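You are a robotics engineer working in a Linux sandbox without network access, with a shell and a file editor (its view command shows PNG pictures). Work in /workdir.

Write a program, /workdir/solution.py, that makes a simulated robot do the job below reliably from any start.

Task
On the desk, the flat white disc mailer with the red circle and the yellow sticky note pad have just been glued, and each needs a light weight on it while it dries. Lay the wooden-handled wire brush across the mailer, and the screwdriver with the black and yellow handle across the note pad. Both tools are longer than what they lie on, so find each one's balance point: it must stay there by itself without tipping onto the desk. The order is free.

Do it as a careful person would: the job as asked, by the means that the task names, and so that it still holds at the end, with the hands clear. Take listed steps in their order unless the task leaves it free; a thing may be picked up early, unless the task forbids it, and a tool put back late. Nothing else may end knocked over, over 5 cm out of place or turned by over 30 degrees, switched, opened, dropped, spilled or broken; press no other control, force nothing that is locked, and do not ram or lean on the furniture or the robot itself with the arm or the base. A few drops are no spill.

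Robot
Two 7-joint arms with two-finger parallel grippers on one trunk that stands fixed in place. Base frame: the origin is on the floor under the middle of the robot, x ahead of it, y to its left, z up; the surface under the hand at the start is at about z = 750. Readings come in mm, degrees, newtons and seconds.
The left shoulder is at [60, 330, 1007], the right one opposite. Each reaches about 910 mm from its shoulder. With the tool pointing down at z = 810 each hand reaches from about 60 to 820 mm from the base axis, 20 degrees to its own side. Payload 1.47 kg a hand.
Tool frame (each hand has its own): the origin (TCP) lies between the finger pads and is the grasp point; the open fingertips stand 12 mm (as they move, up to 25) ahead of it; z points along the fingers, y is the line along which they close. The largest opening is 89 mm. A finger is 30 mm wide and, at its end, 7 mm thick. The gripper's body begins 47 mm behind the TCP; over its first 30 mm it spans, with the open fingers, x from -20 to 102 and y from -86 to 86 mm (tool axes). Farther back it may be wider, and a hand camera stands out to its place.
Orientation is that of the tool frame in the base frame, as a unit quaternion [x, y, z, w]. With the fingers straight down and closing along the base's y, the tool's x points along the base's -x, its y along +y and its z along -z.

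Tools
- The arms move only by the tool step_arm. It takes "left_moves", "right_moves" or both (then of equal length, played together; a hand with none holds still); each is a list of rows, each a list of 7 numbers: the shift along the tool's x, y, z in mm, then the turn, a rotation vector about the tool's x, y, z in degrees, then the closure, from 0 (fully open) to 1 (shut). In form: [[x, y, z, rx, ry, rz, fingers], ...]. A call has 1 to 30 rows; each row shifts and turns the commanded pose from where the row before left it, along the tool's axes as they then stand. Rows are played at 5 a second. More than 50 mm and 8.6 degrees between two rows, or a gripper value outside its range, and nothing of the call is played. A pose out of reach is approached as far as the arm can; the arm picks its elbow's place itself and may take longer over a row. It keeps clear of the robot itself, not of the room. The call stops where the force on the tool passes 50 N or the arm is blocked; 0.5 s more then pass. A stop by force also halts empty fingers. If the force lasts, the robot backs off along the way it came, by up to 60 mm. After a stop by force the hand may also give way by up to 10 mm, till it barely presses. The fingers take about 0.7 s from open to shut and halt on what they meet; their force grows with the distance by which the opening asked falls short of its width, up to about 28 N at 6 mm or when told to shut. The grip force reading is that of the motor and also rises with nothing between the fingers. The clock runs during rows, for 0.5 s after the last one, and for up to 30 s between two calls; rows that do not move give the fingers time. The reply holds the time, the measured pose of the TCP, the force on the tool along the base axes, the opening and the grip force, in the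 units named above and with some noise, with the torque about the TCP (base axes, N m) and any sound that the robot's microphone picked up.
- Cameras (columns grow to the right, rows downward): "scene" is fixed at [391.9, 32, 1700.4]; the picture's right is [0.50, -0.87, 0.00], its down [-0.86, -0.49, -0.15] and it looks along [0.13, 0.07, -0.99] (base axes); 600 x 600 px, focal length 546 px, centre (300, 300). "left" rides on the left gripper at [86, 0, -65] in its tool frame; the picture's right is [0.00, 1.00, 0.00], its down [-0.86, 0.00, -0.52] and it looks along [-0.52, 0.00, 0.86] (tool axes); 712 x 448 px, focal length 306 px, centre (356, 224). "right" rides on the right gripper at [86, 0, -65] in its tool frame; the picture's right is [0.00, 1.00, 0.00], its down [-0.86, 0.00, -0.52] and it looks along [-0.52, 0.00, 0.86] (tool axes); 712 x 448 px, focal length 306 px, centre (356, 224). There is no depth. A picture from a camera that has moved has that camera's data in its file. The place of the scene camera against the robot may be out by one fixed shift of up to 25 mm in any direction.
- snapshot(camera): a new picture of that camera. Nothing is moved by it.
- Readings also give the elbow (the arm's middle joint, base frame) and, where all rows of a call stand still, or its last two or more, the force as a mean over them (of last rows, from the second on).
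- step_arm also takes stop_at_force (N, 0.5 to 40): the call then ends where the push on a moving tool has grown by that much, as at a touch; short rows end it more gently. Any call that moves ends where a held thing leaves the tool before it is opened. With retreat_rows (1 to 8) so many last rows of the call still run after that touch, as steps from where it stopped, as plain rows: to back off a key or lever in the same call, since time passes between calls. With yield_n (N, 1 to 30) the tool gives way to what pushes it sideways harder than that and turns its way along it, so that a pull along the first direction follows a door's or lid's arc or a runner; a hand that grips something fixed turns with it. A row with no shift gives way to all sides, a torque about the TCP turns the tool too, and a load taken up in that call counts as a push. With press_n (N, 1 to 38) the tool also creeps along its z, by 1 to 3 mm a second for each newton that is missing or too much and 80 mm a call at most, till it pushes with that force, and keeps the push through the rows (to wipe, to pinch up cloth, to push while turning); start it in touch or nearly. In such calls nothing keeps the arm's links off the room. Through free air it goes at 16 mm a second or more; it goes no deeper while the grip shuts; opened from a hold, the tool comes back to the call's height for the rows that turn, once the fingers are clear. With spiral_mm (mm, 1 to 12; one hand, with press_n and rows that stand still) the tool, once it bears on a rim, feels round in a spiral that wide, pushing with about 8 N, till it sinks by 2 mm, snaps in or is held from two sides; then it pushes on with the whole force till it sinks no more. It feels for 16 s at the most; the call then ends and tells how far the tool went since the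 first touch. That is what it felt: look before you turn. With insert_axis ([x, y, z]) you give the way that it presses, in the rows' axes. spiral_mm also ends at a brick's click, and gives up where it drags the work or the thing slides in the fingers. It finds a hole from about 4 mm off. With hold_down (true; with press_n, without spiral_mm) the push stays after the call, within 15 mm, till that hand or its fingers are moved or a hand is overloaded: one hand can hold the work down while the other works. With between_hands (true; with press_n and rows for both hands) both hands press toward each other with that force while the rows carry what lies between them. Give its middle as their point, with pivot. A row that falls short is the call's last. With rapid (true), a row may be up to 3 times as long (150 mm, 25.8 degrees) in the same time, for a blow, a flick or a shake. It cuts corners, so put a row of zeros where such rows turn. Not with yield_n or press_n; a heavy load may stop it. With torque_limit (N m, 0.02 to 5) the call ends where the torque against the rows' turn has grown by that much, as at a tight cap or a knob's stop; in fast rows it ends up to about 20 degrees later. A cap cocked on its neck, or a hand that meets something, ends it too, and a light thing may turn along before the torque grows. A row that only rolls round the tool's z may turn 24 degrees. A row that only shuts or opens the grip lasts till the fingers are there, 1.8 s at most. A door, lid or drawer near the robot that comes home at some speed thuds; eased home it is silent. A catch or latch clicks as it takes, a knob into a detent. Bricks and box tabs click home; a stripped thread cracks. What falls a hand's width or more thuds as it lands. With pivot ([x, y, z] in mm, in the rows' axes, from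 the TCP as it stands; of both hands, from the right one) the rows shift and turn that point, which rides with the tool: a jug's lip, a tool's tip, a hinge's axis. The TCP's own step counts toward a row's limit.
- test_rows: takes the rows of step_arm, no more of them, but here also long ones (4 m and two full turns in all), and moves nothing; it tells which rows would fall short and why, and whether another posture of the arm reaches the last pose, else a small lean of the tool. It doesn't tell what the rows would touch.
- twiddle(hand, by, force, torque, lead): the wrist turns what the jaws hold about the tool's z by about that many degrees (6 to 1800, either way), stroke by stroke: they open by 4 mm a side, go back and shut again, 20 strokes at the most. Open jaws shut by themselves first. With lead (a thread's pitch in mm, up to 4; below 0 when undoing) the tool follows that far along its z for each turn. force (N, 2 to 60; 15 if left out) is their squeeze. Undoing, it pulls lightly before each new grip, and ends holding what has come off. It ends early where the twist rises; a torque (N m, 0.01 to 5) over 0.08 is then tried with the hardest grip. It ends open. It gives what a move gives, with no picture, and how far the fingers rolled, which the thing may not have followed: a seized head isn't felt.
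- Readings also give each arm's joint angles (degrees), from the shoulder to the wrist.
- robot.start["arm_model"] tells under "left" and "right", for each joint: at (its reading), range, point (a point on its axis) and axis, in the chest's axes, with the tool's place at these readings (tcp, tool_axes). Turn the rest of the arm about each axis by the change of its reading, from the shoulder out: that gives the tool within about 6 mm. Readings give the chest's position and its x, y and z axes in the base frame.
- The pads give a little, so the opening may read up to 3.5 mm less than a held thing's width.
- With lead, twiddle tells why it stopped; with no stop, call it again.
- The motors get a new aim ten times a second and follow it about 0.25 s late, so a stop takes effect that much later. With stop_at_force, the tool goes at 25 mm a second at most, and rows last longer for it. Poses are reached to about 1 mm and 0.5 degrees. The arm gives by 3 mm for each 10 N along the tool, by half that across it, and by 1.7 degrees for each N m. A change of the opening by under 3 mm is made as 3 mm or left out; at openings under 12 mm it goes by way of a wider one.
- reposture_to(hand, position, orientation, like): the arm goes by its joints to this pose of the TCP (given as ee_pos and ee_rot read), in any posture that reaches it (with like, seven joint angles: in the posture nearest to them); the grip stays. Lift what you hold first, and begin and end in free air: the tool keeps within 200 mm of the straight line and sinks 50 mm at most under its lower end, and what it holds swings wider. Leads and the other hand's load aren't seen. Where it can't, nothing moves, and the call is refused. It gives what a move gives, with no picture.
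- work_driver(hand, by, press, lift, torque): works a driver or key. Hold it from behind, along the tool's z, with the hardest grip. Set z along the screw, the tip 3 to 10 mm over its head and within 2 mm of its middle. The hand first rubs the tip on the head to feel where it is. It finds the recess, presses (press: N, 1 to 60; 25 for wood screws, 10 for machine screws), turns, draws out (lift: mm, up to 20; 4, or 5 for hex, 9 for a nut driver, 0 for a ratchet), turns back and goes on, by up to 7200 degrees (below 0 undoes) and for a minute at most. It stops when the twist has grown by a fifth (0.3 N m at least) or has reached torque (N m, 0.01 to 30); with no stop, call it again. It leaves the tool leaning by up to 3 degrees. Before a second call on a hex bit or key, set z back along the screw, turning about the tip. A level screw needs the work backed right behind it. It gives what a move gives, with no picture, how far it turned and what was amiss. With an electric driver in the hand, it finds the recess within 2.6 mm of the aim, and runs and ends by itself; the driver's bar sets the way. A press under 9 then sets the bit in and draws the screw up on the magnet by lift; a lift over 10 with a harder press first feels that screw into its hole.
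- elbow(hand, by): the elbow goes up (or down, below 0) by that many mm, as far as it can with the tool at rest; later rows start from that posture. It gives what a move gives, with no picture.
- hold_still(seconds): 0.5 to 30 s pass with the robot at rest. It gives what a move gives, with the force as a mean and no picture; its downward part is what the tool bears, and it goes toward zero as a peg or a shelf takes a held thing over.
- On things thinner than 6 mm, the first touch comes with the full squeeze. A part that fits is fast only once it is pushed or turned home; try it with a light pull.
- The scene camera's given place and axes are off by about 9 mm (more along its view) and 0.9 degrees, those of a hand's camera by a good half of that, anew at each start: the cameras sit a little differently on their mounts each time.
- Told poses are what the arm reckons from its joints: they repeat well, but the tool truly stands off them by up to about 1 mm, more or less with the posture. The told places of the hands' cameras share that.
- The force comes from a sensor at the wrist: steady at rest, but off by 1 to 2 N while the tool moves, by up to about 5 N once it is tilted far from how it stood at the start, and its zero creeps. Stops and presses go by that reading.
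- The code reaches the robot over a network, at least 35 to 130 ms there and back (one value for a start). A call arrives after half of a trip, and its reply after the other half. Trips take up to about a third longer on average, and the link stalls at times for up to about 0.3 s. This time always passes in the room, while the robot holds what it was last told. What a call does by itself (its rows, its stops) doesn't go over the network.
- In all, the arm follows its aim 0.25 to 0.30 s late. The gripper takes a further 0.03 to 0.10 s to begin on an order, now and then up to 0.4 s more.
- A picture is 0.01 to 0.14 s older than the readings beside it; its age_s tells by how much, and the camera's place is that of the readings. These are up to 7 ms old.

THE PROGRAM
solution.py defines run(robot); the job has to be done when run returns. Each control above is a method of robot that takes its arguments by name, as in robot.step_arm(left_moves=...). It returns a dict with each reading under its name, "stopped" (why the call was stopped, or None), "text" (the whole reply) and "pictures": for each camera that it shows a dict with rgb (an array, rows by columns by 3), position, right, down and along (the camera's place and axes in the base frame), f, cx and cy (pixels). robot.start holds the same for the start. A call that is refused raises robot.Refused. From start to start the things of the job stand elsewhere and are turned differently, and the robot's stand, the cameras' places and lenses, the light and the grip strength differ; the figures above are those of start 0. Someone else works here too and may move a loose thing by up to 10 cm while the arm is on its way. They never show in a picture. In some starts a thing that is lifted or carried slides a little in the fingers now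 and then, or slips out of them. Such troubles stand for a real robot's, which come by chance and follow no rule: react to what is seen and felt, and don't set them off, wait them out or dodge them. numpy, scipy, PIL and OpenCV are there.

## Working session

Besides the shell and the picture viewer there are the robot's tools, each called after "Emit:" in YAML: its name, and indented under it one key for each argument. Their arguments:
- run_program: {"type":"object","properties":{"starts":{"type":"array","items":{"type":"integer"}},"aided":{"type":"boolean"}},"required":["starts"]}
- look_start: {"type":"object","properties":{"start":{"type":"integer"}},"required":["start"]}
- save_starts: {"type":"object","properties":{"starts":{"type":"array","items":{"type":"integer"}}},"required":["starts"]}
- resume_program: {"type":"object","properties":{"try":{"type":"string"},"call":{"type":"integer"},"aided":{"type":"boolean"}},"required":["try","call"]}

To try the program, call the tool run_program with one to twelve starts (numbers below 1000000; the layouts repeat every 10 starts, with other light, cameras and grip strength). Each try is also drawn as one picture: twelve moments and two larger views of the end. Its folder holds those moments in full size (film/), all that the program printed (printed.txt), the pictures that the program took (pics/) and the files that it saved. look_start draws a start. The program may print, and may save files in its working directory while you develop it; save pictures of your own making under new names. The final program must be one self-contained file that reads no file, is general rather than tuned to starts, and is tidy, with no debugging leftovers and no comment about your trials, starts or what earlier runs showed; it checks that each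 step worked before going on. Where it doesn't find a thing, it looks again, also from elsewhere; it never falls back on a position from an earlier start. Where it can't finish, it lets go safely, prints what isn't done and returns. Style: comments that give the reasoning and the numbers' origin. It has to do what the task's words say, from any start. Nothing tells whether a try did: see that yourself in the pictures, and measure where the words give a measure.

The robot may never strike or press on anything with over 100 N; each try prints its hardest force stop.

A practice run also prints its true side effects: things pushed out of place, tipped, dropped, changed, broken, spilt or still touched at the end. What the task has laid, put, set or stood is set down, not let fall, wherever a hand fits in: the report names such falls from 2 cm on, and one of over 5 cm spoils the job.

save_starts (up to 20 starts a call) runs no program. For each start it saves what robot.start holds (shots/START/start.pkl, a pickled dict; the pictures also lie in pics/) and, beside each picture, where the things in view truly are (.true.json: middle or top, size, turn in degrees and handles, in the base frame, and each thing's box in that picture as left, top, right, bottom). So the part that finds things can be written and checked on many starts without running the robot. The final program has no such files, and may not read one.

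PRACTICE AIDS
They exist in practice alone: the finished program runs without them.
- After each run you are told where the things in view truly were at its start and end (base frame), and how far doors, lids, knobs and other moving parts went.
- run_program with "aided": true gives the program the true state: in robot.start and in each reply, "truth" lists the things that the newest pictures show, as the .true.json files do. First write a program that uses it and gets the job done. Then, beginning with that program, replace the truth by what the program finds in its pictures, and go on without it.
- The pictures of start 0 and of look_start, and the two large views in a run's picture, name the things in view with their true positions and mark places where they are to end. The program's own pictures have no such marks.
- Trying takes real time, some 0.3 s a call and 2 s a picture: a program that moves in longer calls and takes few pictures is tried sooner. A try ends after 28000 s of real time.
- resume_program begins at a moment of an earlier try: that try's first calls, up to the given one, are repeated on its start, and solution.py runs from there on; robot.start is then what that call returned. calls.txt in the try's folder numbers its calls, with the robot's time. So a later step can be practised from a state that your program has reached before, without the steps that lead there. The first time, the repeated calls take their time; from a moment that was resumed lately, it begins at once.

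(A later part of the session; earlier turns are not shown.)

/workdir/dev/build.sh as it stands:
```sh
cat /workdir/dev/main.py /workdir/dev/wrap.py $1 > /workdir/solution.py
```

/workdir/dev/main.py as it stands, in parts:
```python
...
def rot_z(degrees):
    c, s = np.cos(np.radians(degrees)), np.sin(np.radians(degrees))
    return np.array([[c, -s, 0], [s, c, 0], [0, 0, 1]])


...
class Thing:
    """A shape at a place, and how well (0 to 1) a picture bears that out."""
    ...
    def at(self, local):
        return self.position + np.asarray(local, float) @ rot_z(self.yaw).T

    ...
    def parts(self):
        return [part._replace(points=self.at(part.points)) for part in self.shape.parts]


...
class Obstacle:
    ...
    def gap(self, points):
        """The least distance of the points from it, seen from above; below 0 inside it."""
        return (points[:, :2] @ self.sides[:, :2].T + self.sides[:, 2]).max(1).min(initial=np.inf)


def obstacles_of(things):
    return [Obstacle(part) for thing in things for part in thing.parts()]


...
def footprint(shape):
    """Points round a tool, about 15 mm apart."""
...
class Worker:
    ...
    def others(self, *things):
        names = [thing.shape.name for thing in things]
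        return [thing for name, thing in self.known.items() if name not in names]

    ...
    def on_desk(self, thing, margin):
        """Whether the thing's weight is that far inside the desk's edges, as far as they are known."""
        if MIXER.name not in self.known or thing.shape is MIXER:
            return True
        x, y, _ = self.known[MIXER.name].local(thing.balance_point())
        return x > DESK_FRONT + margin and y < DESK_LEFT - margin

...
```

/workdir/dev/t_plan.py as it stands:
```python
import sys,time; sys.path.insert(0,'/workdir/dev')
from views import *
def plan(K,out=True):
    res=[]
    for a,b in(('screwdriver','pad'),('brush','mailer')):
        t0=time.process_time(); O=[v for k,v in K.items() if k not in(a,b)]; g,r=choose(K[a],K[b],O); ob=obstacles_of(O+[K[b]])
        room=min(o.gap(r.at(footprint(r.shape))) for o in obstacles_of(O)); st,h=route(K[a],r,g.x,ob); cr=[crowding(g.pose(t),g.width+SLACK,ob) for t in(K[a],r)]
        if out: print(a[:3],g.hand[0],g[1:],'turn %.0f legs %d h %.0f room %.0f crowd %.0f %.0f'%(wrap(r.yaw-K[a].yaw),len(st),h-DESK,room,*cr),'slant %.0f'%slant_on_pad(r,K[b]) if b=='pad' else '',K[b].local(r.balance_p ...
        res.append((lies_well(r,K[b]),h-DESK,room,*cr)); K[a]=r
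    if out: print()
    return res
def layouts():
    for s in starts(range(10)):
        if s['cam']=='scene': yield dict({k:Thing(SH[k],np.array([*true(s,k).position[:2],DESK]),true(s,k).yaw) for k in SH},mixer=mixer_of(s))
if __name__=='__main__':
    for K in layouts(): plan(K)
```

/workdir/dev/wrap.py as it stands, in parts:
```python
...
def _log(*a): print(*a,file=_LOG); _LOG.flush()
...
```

View /tmp/s.png

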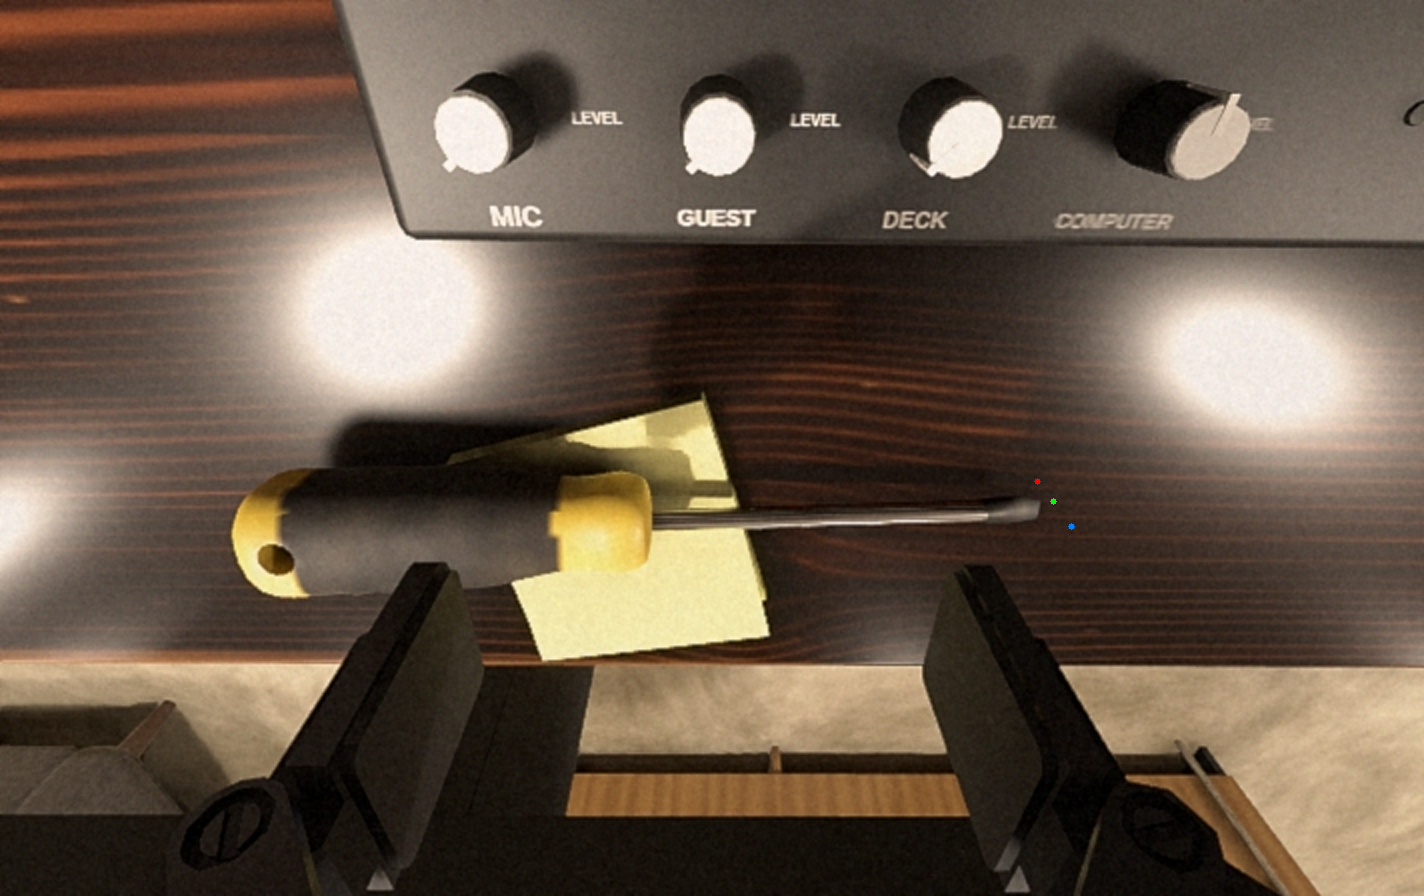

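```bash
cd /workdir
sh dev/build.sh; grep -v "update\|carry/look" runs/012_start100/log.txt | sed -n 16,60p | cut -c1-150; echo; grep -v "carry/look" runs/012_start106/log.txt | sed -n 34,230p | grep -v "park\|snap" | cut -c1-130 | awk '{print}' | head -130
```

```text
    19.6 r survey/scene/park/reposture [279.6, -450.2, 1080.1] F [0.6, 0.0, 0.6] w 88.8 [-28, -45, 0, 135, 0, 90, -88] 
  snap 4 scene survey/scene
# find screwdriver [466.9 170.9 750. ] 91.6 s=0.44 (1.0s)
# find wire brush [745.9 190.9 750. ] -10.7 s=0.67 (0.9s)
# find disc mailer [711.9  35.3 750. ] 116.0 s=0.74 (1.2s)
# find note pad [445.9  -7.3 750. ] 45.5 s=0.71 (0.4s)
# choose ('right', -42, 33, 0, 0, 29) -> [450.  14. 756.] 41 slant 5 (0.1s)
    26.1 r inspect/look_down/move/reposture [470.2, -99.8, 1029.9] F [0.3, 0.1, 0.0] w 88.8 [26, -2, 4, 108, 0, 73, 0] 
    27.9 r inspect/look_down/move [445.7, -7.8, 970.3] F [0.1, 0.7, -0.2] w 88.8 [31, -6, 9, 130, 2, 36, -1] 
  snap 5 right inspect/look_down/look
# find note pad [446.5 -14.7 750. ] 46.4 s=0.66 (0.4s)
    30.2 r find_curl/move [473.5, 7.1, 834.2] F [0.2, -0.1, -0.1] w 88.8 [35, 21, 5, 112, -3, 46, 2] 
  snap 6 right find_curl/look
# find note pad [454.4 -98.3 750. ] 54.7 s=0.46 (0.4s)
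# find_curl note pad [454.4 -98.5 750. ] -35.3 s=0.58 (0.8s)
    33.2 r inspect/look_down/rise [474.3, 7.2, 970.8] F [0.3, 0.3, 0.1] w 88.8 [34, 12, 6, 101, -1, 66, 1] 
    36.0 r inspect/look_down/move [468.8, 116.4, 969.3] F [0.0, 0.0, -0.7] w 88.8 [28, 17, 17, 100, 12, 50, -55] 
  snap 7 right inspect/look_down/look
# find screwdriver [468.2 162.  750. ] 92.7 s=0.42 (0.8s)
# lies_well False [-132.   211.1    0. ] (0.0s)
# choose ('left', -42, 33, 180, 0, 29) -> [447. -79. 756.] 150 slant 5 (0.4s)
    40.4 r reach_for/use/park [469.0, -100.2, 1029.2] F [0.0, 0.1, 0.4] w 88.8 [23, -2, 6, 109, 0, 73, 0] 
    42.9 r reach_for/use/park/reposture [279.3, -450.1, 1079.6] F [0.5, 0.2, 0.2] w 88.8 [-28, -45, 0, 135, 0, 90, -88] 
    45.4 l reach_for/move/reposture [470.2, 99.1, 1029.9] F [-0.2, 0.3, 0.3] w 88.8 [26, -2, 3, 108, 0, 73, 0] 
    48.2 l reach_for/move [470.5, 120.5, 969.7] F [0.2, -0.2, 0.3] w 88.8 [25, -2, 2, 118, 0, 63, -60] 
    50.4 l reach_for/move [470.0, 120.0, 828.9] F [0.0, 0.2, 0.3] w 48.8 [25, 10, 2, 130, -1, 40, -60] 
  snap 8 left reach_for/look
# find screwdriver [467.3 165.4 750. ] 93.3 s=0.31 (1.0s)
# choose ('left', -42, 33, 180, 0, 29) -> [447. -79. 756.] 150 slant 5 (0.6s)
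    53.4 l reach_for/move [469.6, 123.7, 829.0] F [0.1, 0.1, 0.0] w 48.8 [24, 10, 2, 130, -1, 40, -60] 
    56.6 l take_hold/lower [469.6, 123.9, 779.2] F [0.2, 0.3, 0.3] w 48.8 [28, 16, -1, 131, 1, 32, -61] 
    58.0 l take_hold/grip [469.6, 123.9, 779.4] F [0.1, -0.1, 0.4] w 32.7 [28, 16, -1, 131, 1, 32, -61] 
  snap 9 left bring/look
    59.8 l bring/carry/move [469.9, 123.5, 795.1] F [0.0, 0.2, -0.8] w 32.7 [28, 14, -1, 130, 1, 35, -61] 
    62.9 l bring/carry/move [475.5, 4.0, 795.0] F [0.1, 0.0, -0.6] w 32.7 [40, 25, -2, 115, 1, 41, -19] 
    64.5 l bring/carry/move [477.7, -10.3, 794.2] F [0.2, 0.1, -0.6] w 32.7 [42, 26, -3, 112, 2, 42, -15] 
    66.1 l bring/carry/move [478.7, -25.1, 795.3] F [-0.1, -0.1, -0.7] w 32.7 [43, 28, -3, 109, 2, 43, -10] 
    67.8 l bring/carry/move [479.7, -40.8, 795.3] F [-0.2, 0.4, -0.7] w 32.7 [44, 30, -3, 107, 2, 44, -6] 
    69.4 l bring/carry/move [479.8, -55.0, 795.0] F [0.2, 0.3, -0.6] w 32.7 [46, 32, -4, 104, 3, 45, 0] 
    71.0 l bring/carry/move [481.5, -69.7, 794.8] F [0.2, 0.1, -1.0] w 32.7 [47, 33, -4, 101, 3, 46, 3] 
    72.6 l bring/carry/move [481.8, -84.8, 794.5] F [0.1, 0.4, -0.5] w 32.7 [48, 35, -4, 98, 4, 47, 8] 
    74.2 l bring/carry/move [482.8, -100.0, 795.4] F [-0.1, 0.3, -1.0] w 32.7 [51, 37, -7, 94, 5, 49, 12] 
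# find note pad None (0.6s)
    78.1 l bring/set_down/lower [483.2, -100.2, 785.3] F [0.6, 0.0, 0.6] w 32.7 [51, 38, -6, 94, 6, 48, 12] stopped in row 12 (left hand): the force o
    79.1 l bring/set_down/holds [483.2, -100.2, 785.3] F [0.2, 0.1, 0.6] w 32.7 [51, 38, -6, 94, 6, 48, 12] 

    57.0 r inspect/look_down/move [379.9, -73.6, 970.7] F [0.2, -0.2, 0.5] w 88.7 [18, 2, 28, 113, -12, 82, 150] 
# find screwdriver [394.7 -26.9 750. ] 78.2 s=0.33 (1.0s)
# lies_well False [-276.2   82.7    0. ] (0.0s)
# choose ('right', -42, 33, 0, 0, 29) -> [ 463. -333.  756.] -77 slant 15 (0.6s)
    65.6 r reach_for/move [387.4, -67.3, 829.2] F [-0.1, 0.0, 0.2] w 48.8 [27, 3, 12, 138, -1, 38, -39] 
    66.6 r reach_for/move [387.5, -67.3, 829.3] F [-0.2, -0.2, 0.2] w 48.8 [27, 3, 12, 138, -1, 38, -39] 
# find screwdriver [412.4  46.1 750. ] 77.9 s=0.38 (0.7s)
# choose ('right', -42, 33, 0, 0, 29) -> [ 463. -333.  756.] -77 slant 15 (0.6s)
    69.7 r reach_for/move [403.2, 4.5, 829.2] F [0.0, -0.2, 0.0] w 48.8 [30, 13, 14, 126, -5, 41, -30] 
# find screwdriver [412.8  48.5 750. ] 78.0 s=0.34 (1.2s)
# choose ('right', -42, 33, 0, 0, 29) -> [ 463. -333.  756.] -77 slant 15 (0.6s)
    72.9 r reach_for/move [404.2, 7.2, 828.9] F [0.0, -0.3, 0.1] w 48.8 [31, 14, 14, 124, -5, 42, -30] 
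    75.9 r take_hold/lower [404.1, 7.3, 778.7] F [-0.2, -0.1, 0.3] w 48.8 [35, 20, 10, 126, -6, 35, -29] 
    77.3 r take_hold/grip [404.1, 7.3, 778.8] F [-0.1, -0.2, 0.2] w 32.8 [35, 20, 10, 126, -6, 35, -29] 
    79.3 r bring/carry/move [403.7, 8.0, 801.4] F [-0.1, 0.0, -0.6] w 32.8 [34, 17, 10, 125, -5, 38, -30] 
# update -0.0 0 (0.1s)
    83.4 r bring/carry/move [403.9, 7.6, 801.0] F [0.0, 0.0, -0.7] w 32.8 [43, 17, 2, 126, -1, 37, 31] 
# update -0.0 0 (0.1s)
    85.2 r bring/carry/move [403.8, 7.4, 801.4] F [-0.2, -0.2, -0.6] w 32.8 [44, 17, 0, 126, 0, 38, 40] 
# update -0.0 0 (0.1s)
    86.9 r bring/carry/move [404.4, 7.1, 800.9] F [-0.1, 0.0, -0.7] w 32.8 [45, 17, -1, 125, 1, 38, 48] 
# update -0.0 0 (0.1s)
    88.8 r bring/carry/move [404.0, 7.4, 801.1] F [-0.2, -0.2, -0.6] w 32.8 [47, 17, -2, 126, 1, 37, 57] 
# update -0.0 0 (0.1s)
    90.6 r bring/carry/move [404.3, 7.2, 801.3] F [0.0, 0.1, -0.7] w 32.8 [48, 17, -3, 125, 2, 38, 66] 
# update -0.0 0 (0.1s)
    92.4 r bring/carry/move [403.7, 7.3, 800.8] F [-0.2, 0.0, -0.7] w 32.8 [49, 17, -5, 126, 2, 37, 75] 
# update -0.0 0 (0.1s)
    95.8 r bring/carry/move [403.4, 7.5, 800.4] F [-0.1, -0.2, -0.8] w 32.8 [55, 17, -11, 126, 6, 37, 118] 
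# update -0.0 0 (0.1s)
    97.2 r bring/carry/move [413.6, -49.5, 800.7] F [0.1, -0.3, 0.4] w 0.0 [52, 13, -13, 132, 5, 35, 112] stopped in row 5 (right 
    98.2 r get_free/holds [413.5, -49.1, 800.7] F [0.0, -0.1, 0.3] w 0.0 [52, 13, -13, 132, 5, 35, 112] 
# find screwdriver [412.3 -42.1 750. ] -76.8 s=0.36 (1.1s)
# find wire brush [720.  123.8 750. ] -179.6 s=0.55 (1.0s)
# find disc mailer [598.9 -63.5 750. ] 35.7 s=0.70 (1.7s)
# find note pad [ 442.5 -322.4  750. ] 27.6 s=0.64 (0.6s)
# choose ('right', -42, 33, 180, 0, 29) -> [ 459. -333.  756.] -77 slant 15 (0.8s)
    115.3 r inspect/look_down/move/reposture [469.8, -99.0, 1029.7] F [0.2, -0.2, 0.3] w 88.7 [26, -2, 3, 108, 0, 73, 0] 
    117.7 r inspect/look_down/move [441.4, -324.0, 970.2] F [0.1, -0.3, 0.1] w 88.7 [12, -32, -10, 152, -9, 40, 7] 
# find note pad [ 448.9 -321.   750. ] -62.4 s=0.70 (0.7s)
    120.4 r find_curl/move [484.8, -319.8, 834.7] F [0.1, 0.0, 0.3] w 88.7 [15, 4, -14, 137, 1, 39, 0] 
# find note pad [ 446.4 -321.5  750. ] -62.8 s=0.56 (0.4s)
# find_curl note pad [ 446.4 -321.5  750. ] -62.8 s=0.56 (1.0s)
    123.7 r inspect/look_down/rise [484.4, -320.0, 970.6] F [0.0, -0.2, 0.2] w 88.7 [14, -9, -13, 126, -2, 63, 2] 
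    127.6 r inspect/look_down/move [399.7, 11.5, 969.2] F [-0.1, 0.0, 0.3] w 88.7 [42, -3, -4, 124, 23, 54, -78] 
# find screwdriver [413.4 -44.9 750. ] -77.5 s=0.42 (0.8s)
# lies_well False [-272.7  100.1    0. ] (0.0s)
# choose ('right', -42, 33, 180, 0, 29) -> [ 463. -333.  756.] -78 slant 15 (0.5s)
    131.3 r reach_for/move [404.5, -4.0, 829.2] F [0.1, 0.1, 0.2] w 48.8 [50, 12, -7, 126, 2, 41, -60] 
# find screwdriver [414.8 -47.  750. ] -77.3 s=0.43 (1.1s)
# choose ('right', -42, 33, 180, 0, 29) -> [ 463. -333.  756.] -78 slant 15 (0.8s)
    134.6 r reach_for/move [405.8, -6.8, 829.2] F [-0.1, 0.0, 0.3] w 48.8 [50, 12, -7, 126, 2, 42, -61] 
    137.8 r take_hold/lower [405.4, -5.4, 778.6] F [-0.1, -0.1, 0.2] w 48.8 [49, 19, -6, 128, 3, 33, -62] 
    139.2 r take_hold/grip [405.5, -5.3, 778.9] F [0.3, -0.1, 0.7] w 33.1 [49, 19, -6, 128, 3, 33, -62] 
    140.9 r bring/carry/move [405.9, -5.9, 794.4] F [0.0, 0.0, -0.6] w 33.1 [49, 17, -6, 127, 2, 36, -61] 
# update -0.0 0 (0.1s)
    143.6 r bring/carry/move [421.9, -100.8, 795.0] F [0.0, 0.0, -0.6] w 33.1 [41, 10, -8, 137, 3, 33, -72] 
# update -0.0 0 (0.1s)
    145.3 r bring/carry/move [425.9, -125.2, 795.1] F [-0.2, -0.1, -0.7] w 33.1 [39, 8, -10, 139, 3, 33, -75] 
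# update -0.0 0 (0.1s)
    146.9 r bring/carry/move [429.3, -148.4, 794.6] F [0.1, 0.0, -0.6] w 33.1 [37, 7, -11, 141, 2, 32, -78] 
# update -0.0 0 (0.1s)
    148.6 r bring/carry/move [434.0, -173.1, 795.4] F [0.3, -0.1, -0.8] w 33.1 [35, 6, -12, 142, 2, 32, -81] 
# update -0.0 0 (0.1s)
    150.1 r bring/carry/move [437.7, -195.9, 794.4] F [0.1, 0.0, -0.8] w 33.1 [33, 6, -13, 143, 2, 31, -85] 
# update -0.7 0 (0.1s)
    151.6 r bring/carry/move [441.9, -220.5, 794.4] F [-0.1, 0.1, -0.7] w 33.1 [30, 5, -14, 144, 3, 32, -89] 
# update -0.7 0 (0.1s)
    153.2 r bring/carry/move [445.9, -244.0, 794.3] F [-0.1, 0.1, -0.8] w 33.1 [28, 5, -16, 144, 2, 31, -91] 
# update -0.7 0 (0.1s)
    154.8 r bring/carry/move [450.0, -267.9, 794.7] F [0.0, 0.0, -0.6] w 33.1 [26, 5, -17, 144, 3, 31, -96] 
# update -0.7 0 (0.1s)
    156.4 r bring/carry/move [453.5, -291.7, 793.6] F [0.1, -0.2, -0.6] w 33.1 [24, 5, -18, 144, 3, 31, -98] 
# update -0.7 0 (0.1s)
# find note pad None (0.4s)
    159.8 r bring/set_down/lower [454.3, -291.2, 784.9] F [0.2, -0.1, 0.3] w 33.1 [24, 7, -18, 144, 4, 30, -99] stopped in row 11 
    160.8 r bring/set_down/holds [454.2, -291.1, 784.9] F [0.1, -0.3, 0.5] w 33.1 [24, 7, -18, 144, 4, 30, -99] 
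    162.0 r bring/set_down/grip [454.2, -291.2, 784.9] F [0.0, 0.0, 0.1] w 41.2 [24, 7, -18, 144, 4, 30, -99] 
    164.4 r bring/set_down [453.9, -291.8, 834.3] F [0.0, 0.1, 0.0] w 41.2 [24, -1, -18, 143, -1, 38, -96] 
    166.7 r verify/look_down/rise [453.2, -292.4, 970.3] F [0.0, 0.0, 0.2] w 41.2 [23, -15, -16, 132, -5, 63, -92] 
    168.3 r verify/look_down/move [451.8, -278.4, 969.7] F [-0.3, 0.1, 0.2] w 88.7 [24, -12, -25, 129, 16, 67, -110] 
# find screwdriver [ 463.  -330.5  756. ] -77.0 s=0.44 (1.0s)
# find note pad [ 444.1 -317.8  750. ] -62.5 s=0.70 (0.5s)
# lies_well True [ 8.3 13.9  6. ] (0.0s)
# find screwdriver [ 462.4 -333.5  750. ] -75.4 s=0.37 (1.3s)
# find wire brush [720.  123.8 750. ] -179.6 s=0.55 (0.9s)
# find disc mailer [598.9 -63.5 750. ] 35.7 s=0.70 (1.9s)
# find note pad [ 441.9 -323.4  750. ] 27.5 s=0.58 (0.6s)
# choose ('left', 35, 30, 180, 0, 29) -> [634. -64. 762.] -180 (0.3s)
    183.4 l inspect/look_down/move/reposture [470.0, 99.5, 1030.0] F [0.1, -0.1, -0.2] w 88.7 [26, -2, 4, 108, 0, 73, 0] 
    185.8 l inspect/look_down/move [600.1, -62.6, 970.7] F [-0.3, 0.2, 0.1] w 88.7 [34, 24, 3, 91, -2, 45, 1] 
# find disc mailer [600.  -67.4 750. ] 35.2 s=0.71 (1.7s)
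    189.9 l inspect/look_down/move [719.3, 124.4, 969.2] F [0.1, 0.1, 0.0] w 88.7 [26, 30, -9, 82, -2, 49, 20] 
# find wire brush [717.5 116.1 750. ] -179.7 s=0.52 (1.0s)
# lies_well False [173.1 102.3   0. ] (0.0s)
# choose ('left', 35, 30, 180, 0, 29) -> [635. -67. 762.] -180 (0.2s)
    193.4 l reach_for/move [682.1, 116.2, 828.5] F [-0.2, 0.0, 0.0] w 46.4 [22, 45, -5, 74, 3, 61, 18] 
# find wire brush [718.4 116.6 750. ] -179.5 s=0.53 (1.4s)
# choose ('left', 35, 30, 180, 0, 29) -> [635. -67. 762.] -180 (0.3s)
    196.5 l reach_for/move [684.0, 116.3, 829.0] F [-0.1, 0.1, 0.1] w 46.4 [22, 46, -4, 73, 4, 61, 17] 
    199.7 l take_hold/lower [682.6, 116.0, 780.0] F [0.3, 0.1, 0.0] w 46.4 [22, 50, -4, 75, 4, 55, 18] 
    200.9 l take_hold/grip [682.6, 116.0, 780.1] F [-0.1, 0.0, 0.2] w 29.5 [22, 49, -4, 75, 4, 55, 18] 
    202.6 l bring/carry/move [683.1, 116.3, 800.8] F [-0.1, 0.2, -1.2] w 29.5 [22, 48, -4, 75, 4, 58, 18] 
# update 0.0 0 (0.1s)
    204.2 l bring/carry/move [673.7, 95.8, 800.9] F [-0.1, 0.0, -1.4] w 29.5 [24, 47, -4, 75, 4, 58, 20] 
# update 0.0 0 (0.1s)
    205.7 l bring/carry/move [665.4, 75.1, 802.2] F [0.1, 0.2, 1.3] w 30.1 [25, 47, -4, 76, 3, 58, 21] 
# update 24.6 22 (0.1s)
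    207.1 l get_free/set_down/lower [665.0, 75.2, 802.2] F [-0.1, 0.0, 0.7] w 30.1 [25, 47, -4, 76, 3, 57, 21] stopped in row 3 (l
    208.1 l get_free/set_down/holds [665.1, 75.2, 802.3] F [-0.5, 0.1, 0.4] w 30.1 [25, 47, -4, 76, 3, 58, 21] 
    210.2 l get_free/set_down/lower [665.2, 74.9, 802.3] F [0.1, 0.3, 0.6] w 30.1 [26, 47, -4, 75, 3, 58, 21] stopped in row 8 (le
    211.4 l get_free/set_down/grip [665.2, 74.9, 802.2] F [0.0, 0.1, -0.3] w 38.3 [26, 47, -4, 75, 3, 58, 21] 
    213.8 l get_free/set_down [665.1, 75.6, 851.5] F [0.1, 0.1, -0.1] w 38.3 [25, 44, -4, 73, 3, 63, 21] 
# find screwdriver [ 462.4 -333.5  750. ] -75.4 s=0.37 (1.1s)
# find wire brush [705.  82. 750.] -179.9 s=0.56 (1.3s)
# find disc mailer [598.9 -63.5 750. ] 35.7 s=0.70 (2.1s)
# find note pad [ 441.9 -323.4  750. ] 27.5 s=0.58 (0.7s)
# choose ('left', 35, 30, 180, 0, 29) -> [634. -64. 762.] -180 (0.3s)
    228.5 l inspect/look_down/move/reposture [469.8, 99.9, 1030.1] F [0.1, 0.3, -0.2] w 88.7 [26, -2, 4, 108, 0, 73, 0] 
    230.9 l inspect/look_down/move [599.4, -62.8, 969.7] F [-0.1, 0.4, -0.3] w 88.7 [34, 24, 3, 91, -2, 45, 2] 
# find disc mailer [599.5 -67.4 750. ] 35.2 s=0.70 (1.9s)
    234.8 l inspect/look_down/move [705.4, 82.0, 970.2] F [-0.1, 0.2, -0.1] w 88.7 [30, 31, -9, 81, -4, 50, 24] 
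# find wire brush [701.4  75.6 750. ] 179.8 s=0.54 (1.3s)
# lies_well False [137.1  78.4   0. ] (0.0s)
# choose ('left', 35, 30, 180, 0, 29) -> [634. -67. 762.] -180 (0.3s)
    238.6 l reach_for/move [666.5, 75.3, 828.6] F [0.3, 0.1, -0.5] w 46.4 [25, 45, -4, 74, 3, 61, 21] 
# find wire brush [701.3  75.5 750. ] -179.8 s=0.52 (2.1s)
# choose ('left', 35, 30, 180, 0, 29) -> [634. -67. 762.] -180 (0.2s)
    242.2 l reach_for/move [665.8, 75.6, 829.8] F [0.2, 0.0, -0.5] w 46.4 [26, 45, -4, 74, 3, 61, 21] 
    245.3 l take_hold/lower [665.8, 75.9, 778.8] F [0.2, 0.1, -0.3] w 46.4 [25, 49, -4, 76, 3, 55, 21] 
```

```bash
cd /workdir; cat dev/t_rand.py; cat dev/data.py; cat > dev/x_moved.py <<'E'

# dev: pretend that the base was moved just after the last look at it
_rf=Worker.reach_for; _faked=set()
def _reach_for(self,shape,base):
    if shape.name not in _faked:
        _faked.add(shape.name)
        rng=np.random.default_rng(int(abs(base.position[0]*1000))%100000)
        for _ in range(200):
            d=rot_z(rng.uniform(0,360))[:,0]*rng.uniform(45,100)
            fake=Thing(base.shape,base.position+d,base.yaw+rng.uniform(-10,10))
            pts=fake.at(footprint(base.shape))
            if self.on_desk(fake,base.shape.parts[0].points.max()+10) and min(o.gap(pts) for o in obstacles_of(self.others(base)))>15: break
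        _log('# FAKE',base.shape.name,d.round(),round(fake.yaw-base.yaw))
        base=self.known[base.shape.name]=fake
    return _rf(self,shape,base)
Worker.reach_for=_reach_for
E
sh dev/build.sh dev/x_moved.py
```

```text
"""The planner on random layouts like the ten that are known."""
import sys; sys.path.insert(0,'/workdir/dev')
from t_plan import *
from multiprocessing import Pool
NOM={'screwdriver':(-110,230),'pad':(-110,-30),'brush':(110,310),'mailer':(80,160)}
def layout(seed):
    r=np.random.default_rng(seed); knob=np.array([r.choice([483,533,583]),r.choice([-130,-180,-230]),DESK]); mx=Thing(MIXER,knob+(122,-97,0),0)
    while True:
        K={'mixer':mx}
        for k in ('mailer','pad','brush','screwdriver'):
            for _ in range(200):
                t=Thing(SH[k],knob+(*(NOM[k]+r.uniform(-140,140,2)),0),r.uniform(-180,180)); P=t.at(footprint(t.shape)); L=mx.local(P)
                if L[:,0].min()>DESK_FRONT-5 and L[:,1].max()<DESK_LEFT+35 and np.hypot(*t.position[:2])<830 and min(o.gap(P) for o in obstacles_of(K.values()) if o.bottom<800)>12: K[k]=t; break
            else: break
        else: return K
def one(seed):
    K=layout(seed); out=[]
    for a,b in(('screwdriver','pad'),('brush','mailer')):
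        for go in range(4):
            O=[v for k,v in K.items() if k not in(a,b)]
            try: g,r=choose(K[a],K[b],O)
            except Trouble as e: out.append(f'{a[:3]} UNREACH'); break
            ob=obstacles_of(O+[K[b]]); rim=footprint(r.shape); gaps={k:min(o.gap(r.at(rim)) for o in obstacles_of([v]) if o.bottom<800) for k,v in K.items() if k not in(a,b)}; w=min(gaps,key=gaps.get)
            legs,h=route(K[a],r,g.x,ob); cr=[crowding(g.pose(t),g.width+SLACK,ob) for t in(K[a],r)]
            mid=max(crowding(g.pose(replace(s,position=np.array([*s.position[:2],h]))),g.width,ob) for l in legs for s in l)
            edge=min(K['mixer'].local(s.balance_point())[0]-DESK_FRONT for l in legs for s in l)
            if h>DESK+50 or gaps[w]<6 or max(cr)>2 or mid>2 or go or edge<10: out.append(f'{a[:3]}{go} h{h-DESK:.0f} {w[:3]}{gaps[w]:.0f} cr{cr[0]:.0f}/{mid:.0f}/{cr[1]:.0f} e{edge:.0f}')
            K[a]=r
            if lies_well(r,K[b]): break
        else: out.append('NEVER')
    return seed,out
if __name__=='__main__':
    with Pool(2) as P: R=P.map(one,range(int(sys.argv[1])))
    print('; '.join(f'{s}: '+','.join(o) for s,o in R if o))
import pickle,json,glob,os,numpy as np
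NAMES={'screwdriver':'flat screwdriver','pad':'sticky note pad','brush':'wire brush','mailer':'disc mailer'}
def starts(ids=None):
    for d in sorted(glob.glob('/workdir/shots/*'),key=lambda d:int(os.path.basename(d))):
        i=int(os.path.basename(d))
        if ids is not None and i not in ids: continue
        s=pickle.load(open(d+'/start.pkl','rb')); T={}
        for c in('scene','left','right'):
            for t in json.load(open(f'{d}/pics/000_{c}.true.json'))['things']: T[t['name']]=t
        for c in('scene','left','right'):
            yield dict(id=f'{i}{c[0]}',tag='start',cam=c,pic=s['pictures'][c],truth=T,state=s)
def runs(pat):
    for d in sorted(glob.glob(f'/workdir/runs/{pat}/shots.pkl')):
        for i,s in enumerate(pickle.load(open(d,'rb'))):
            s['run']=d.split('/')[-2]; s['id']=s['run']+f':{i}'; yield s
```

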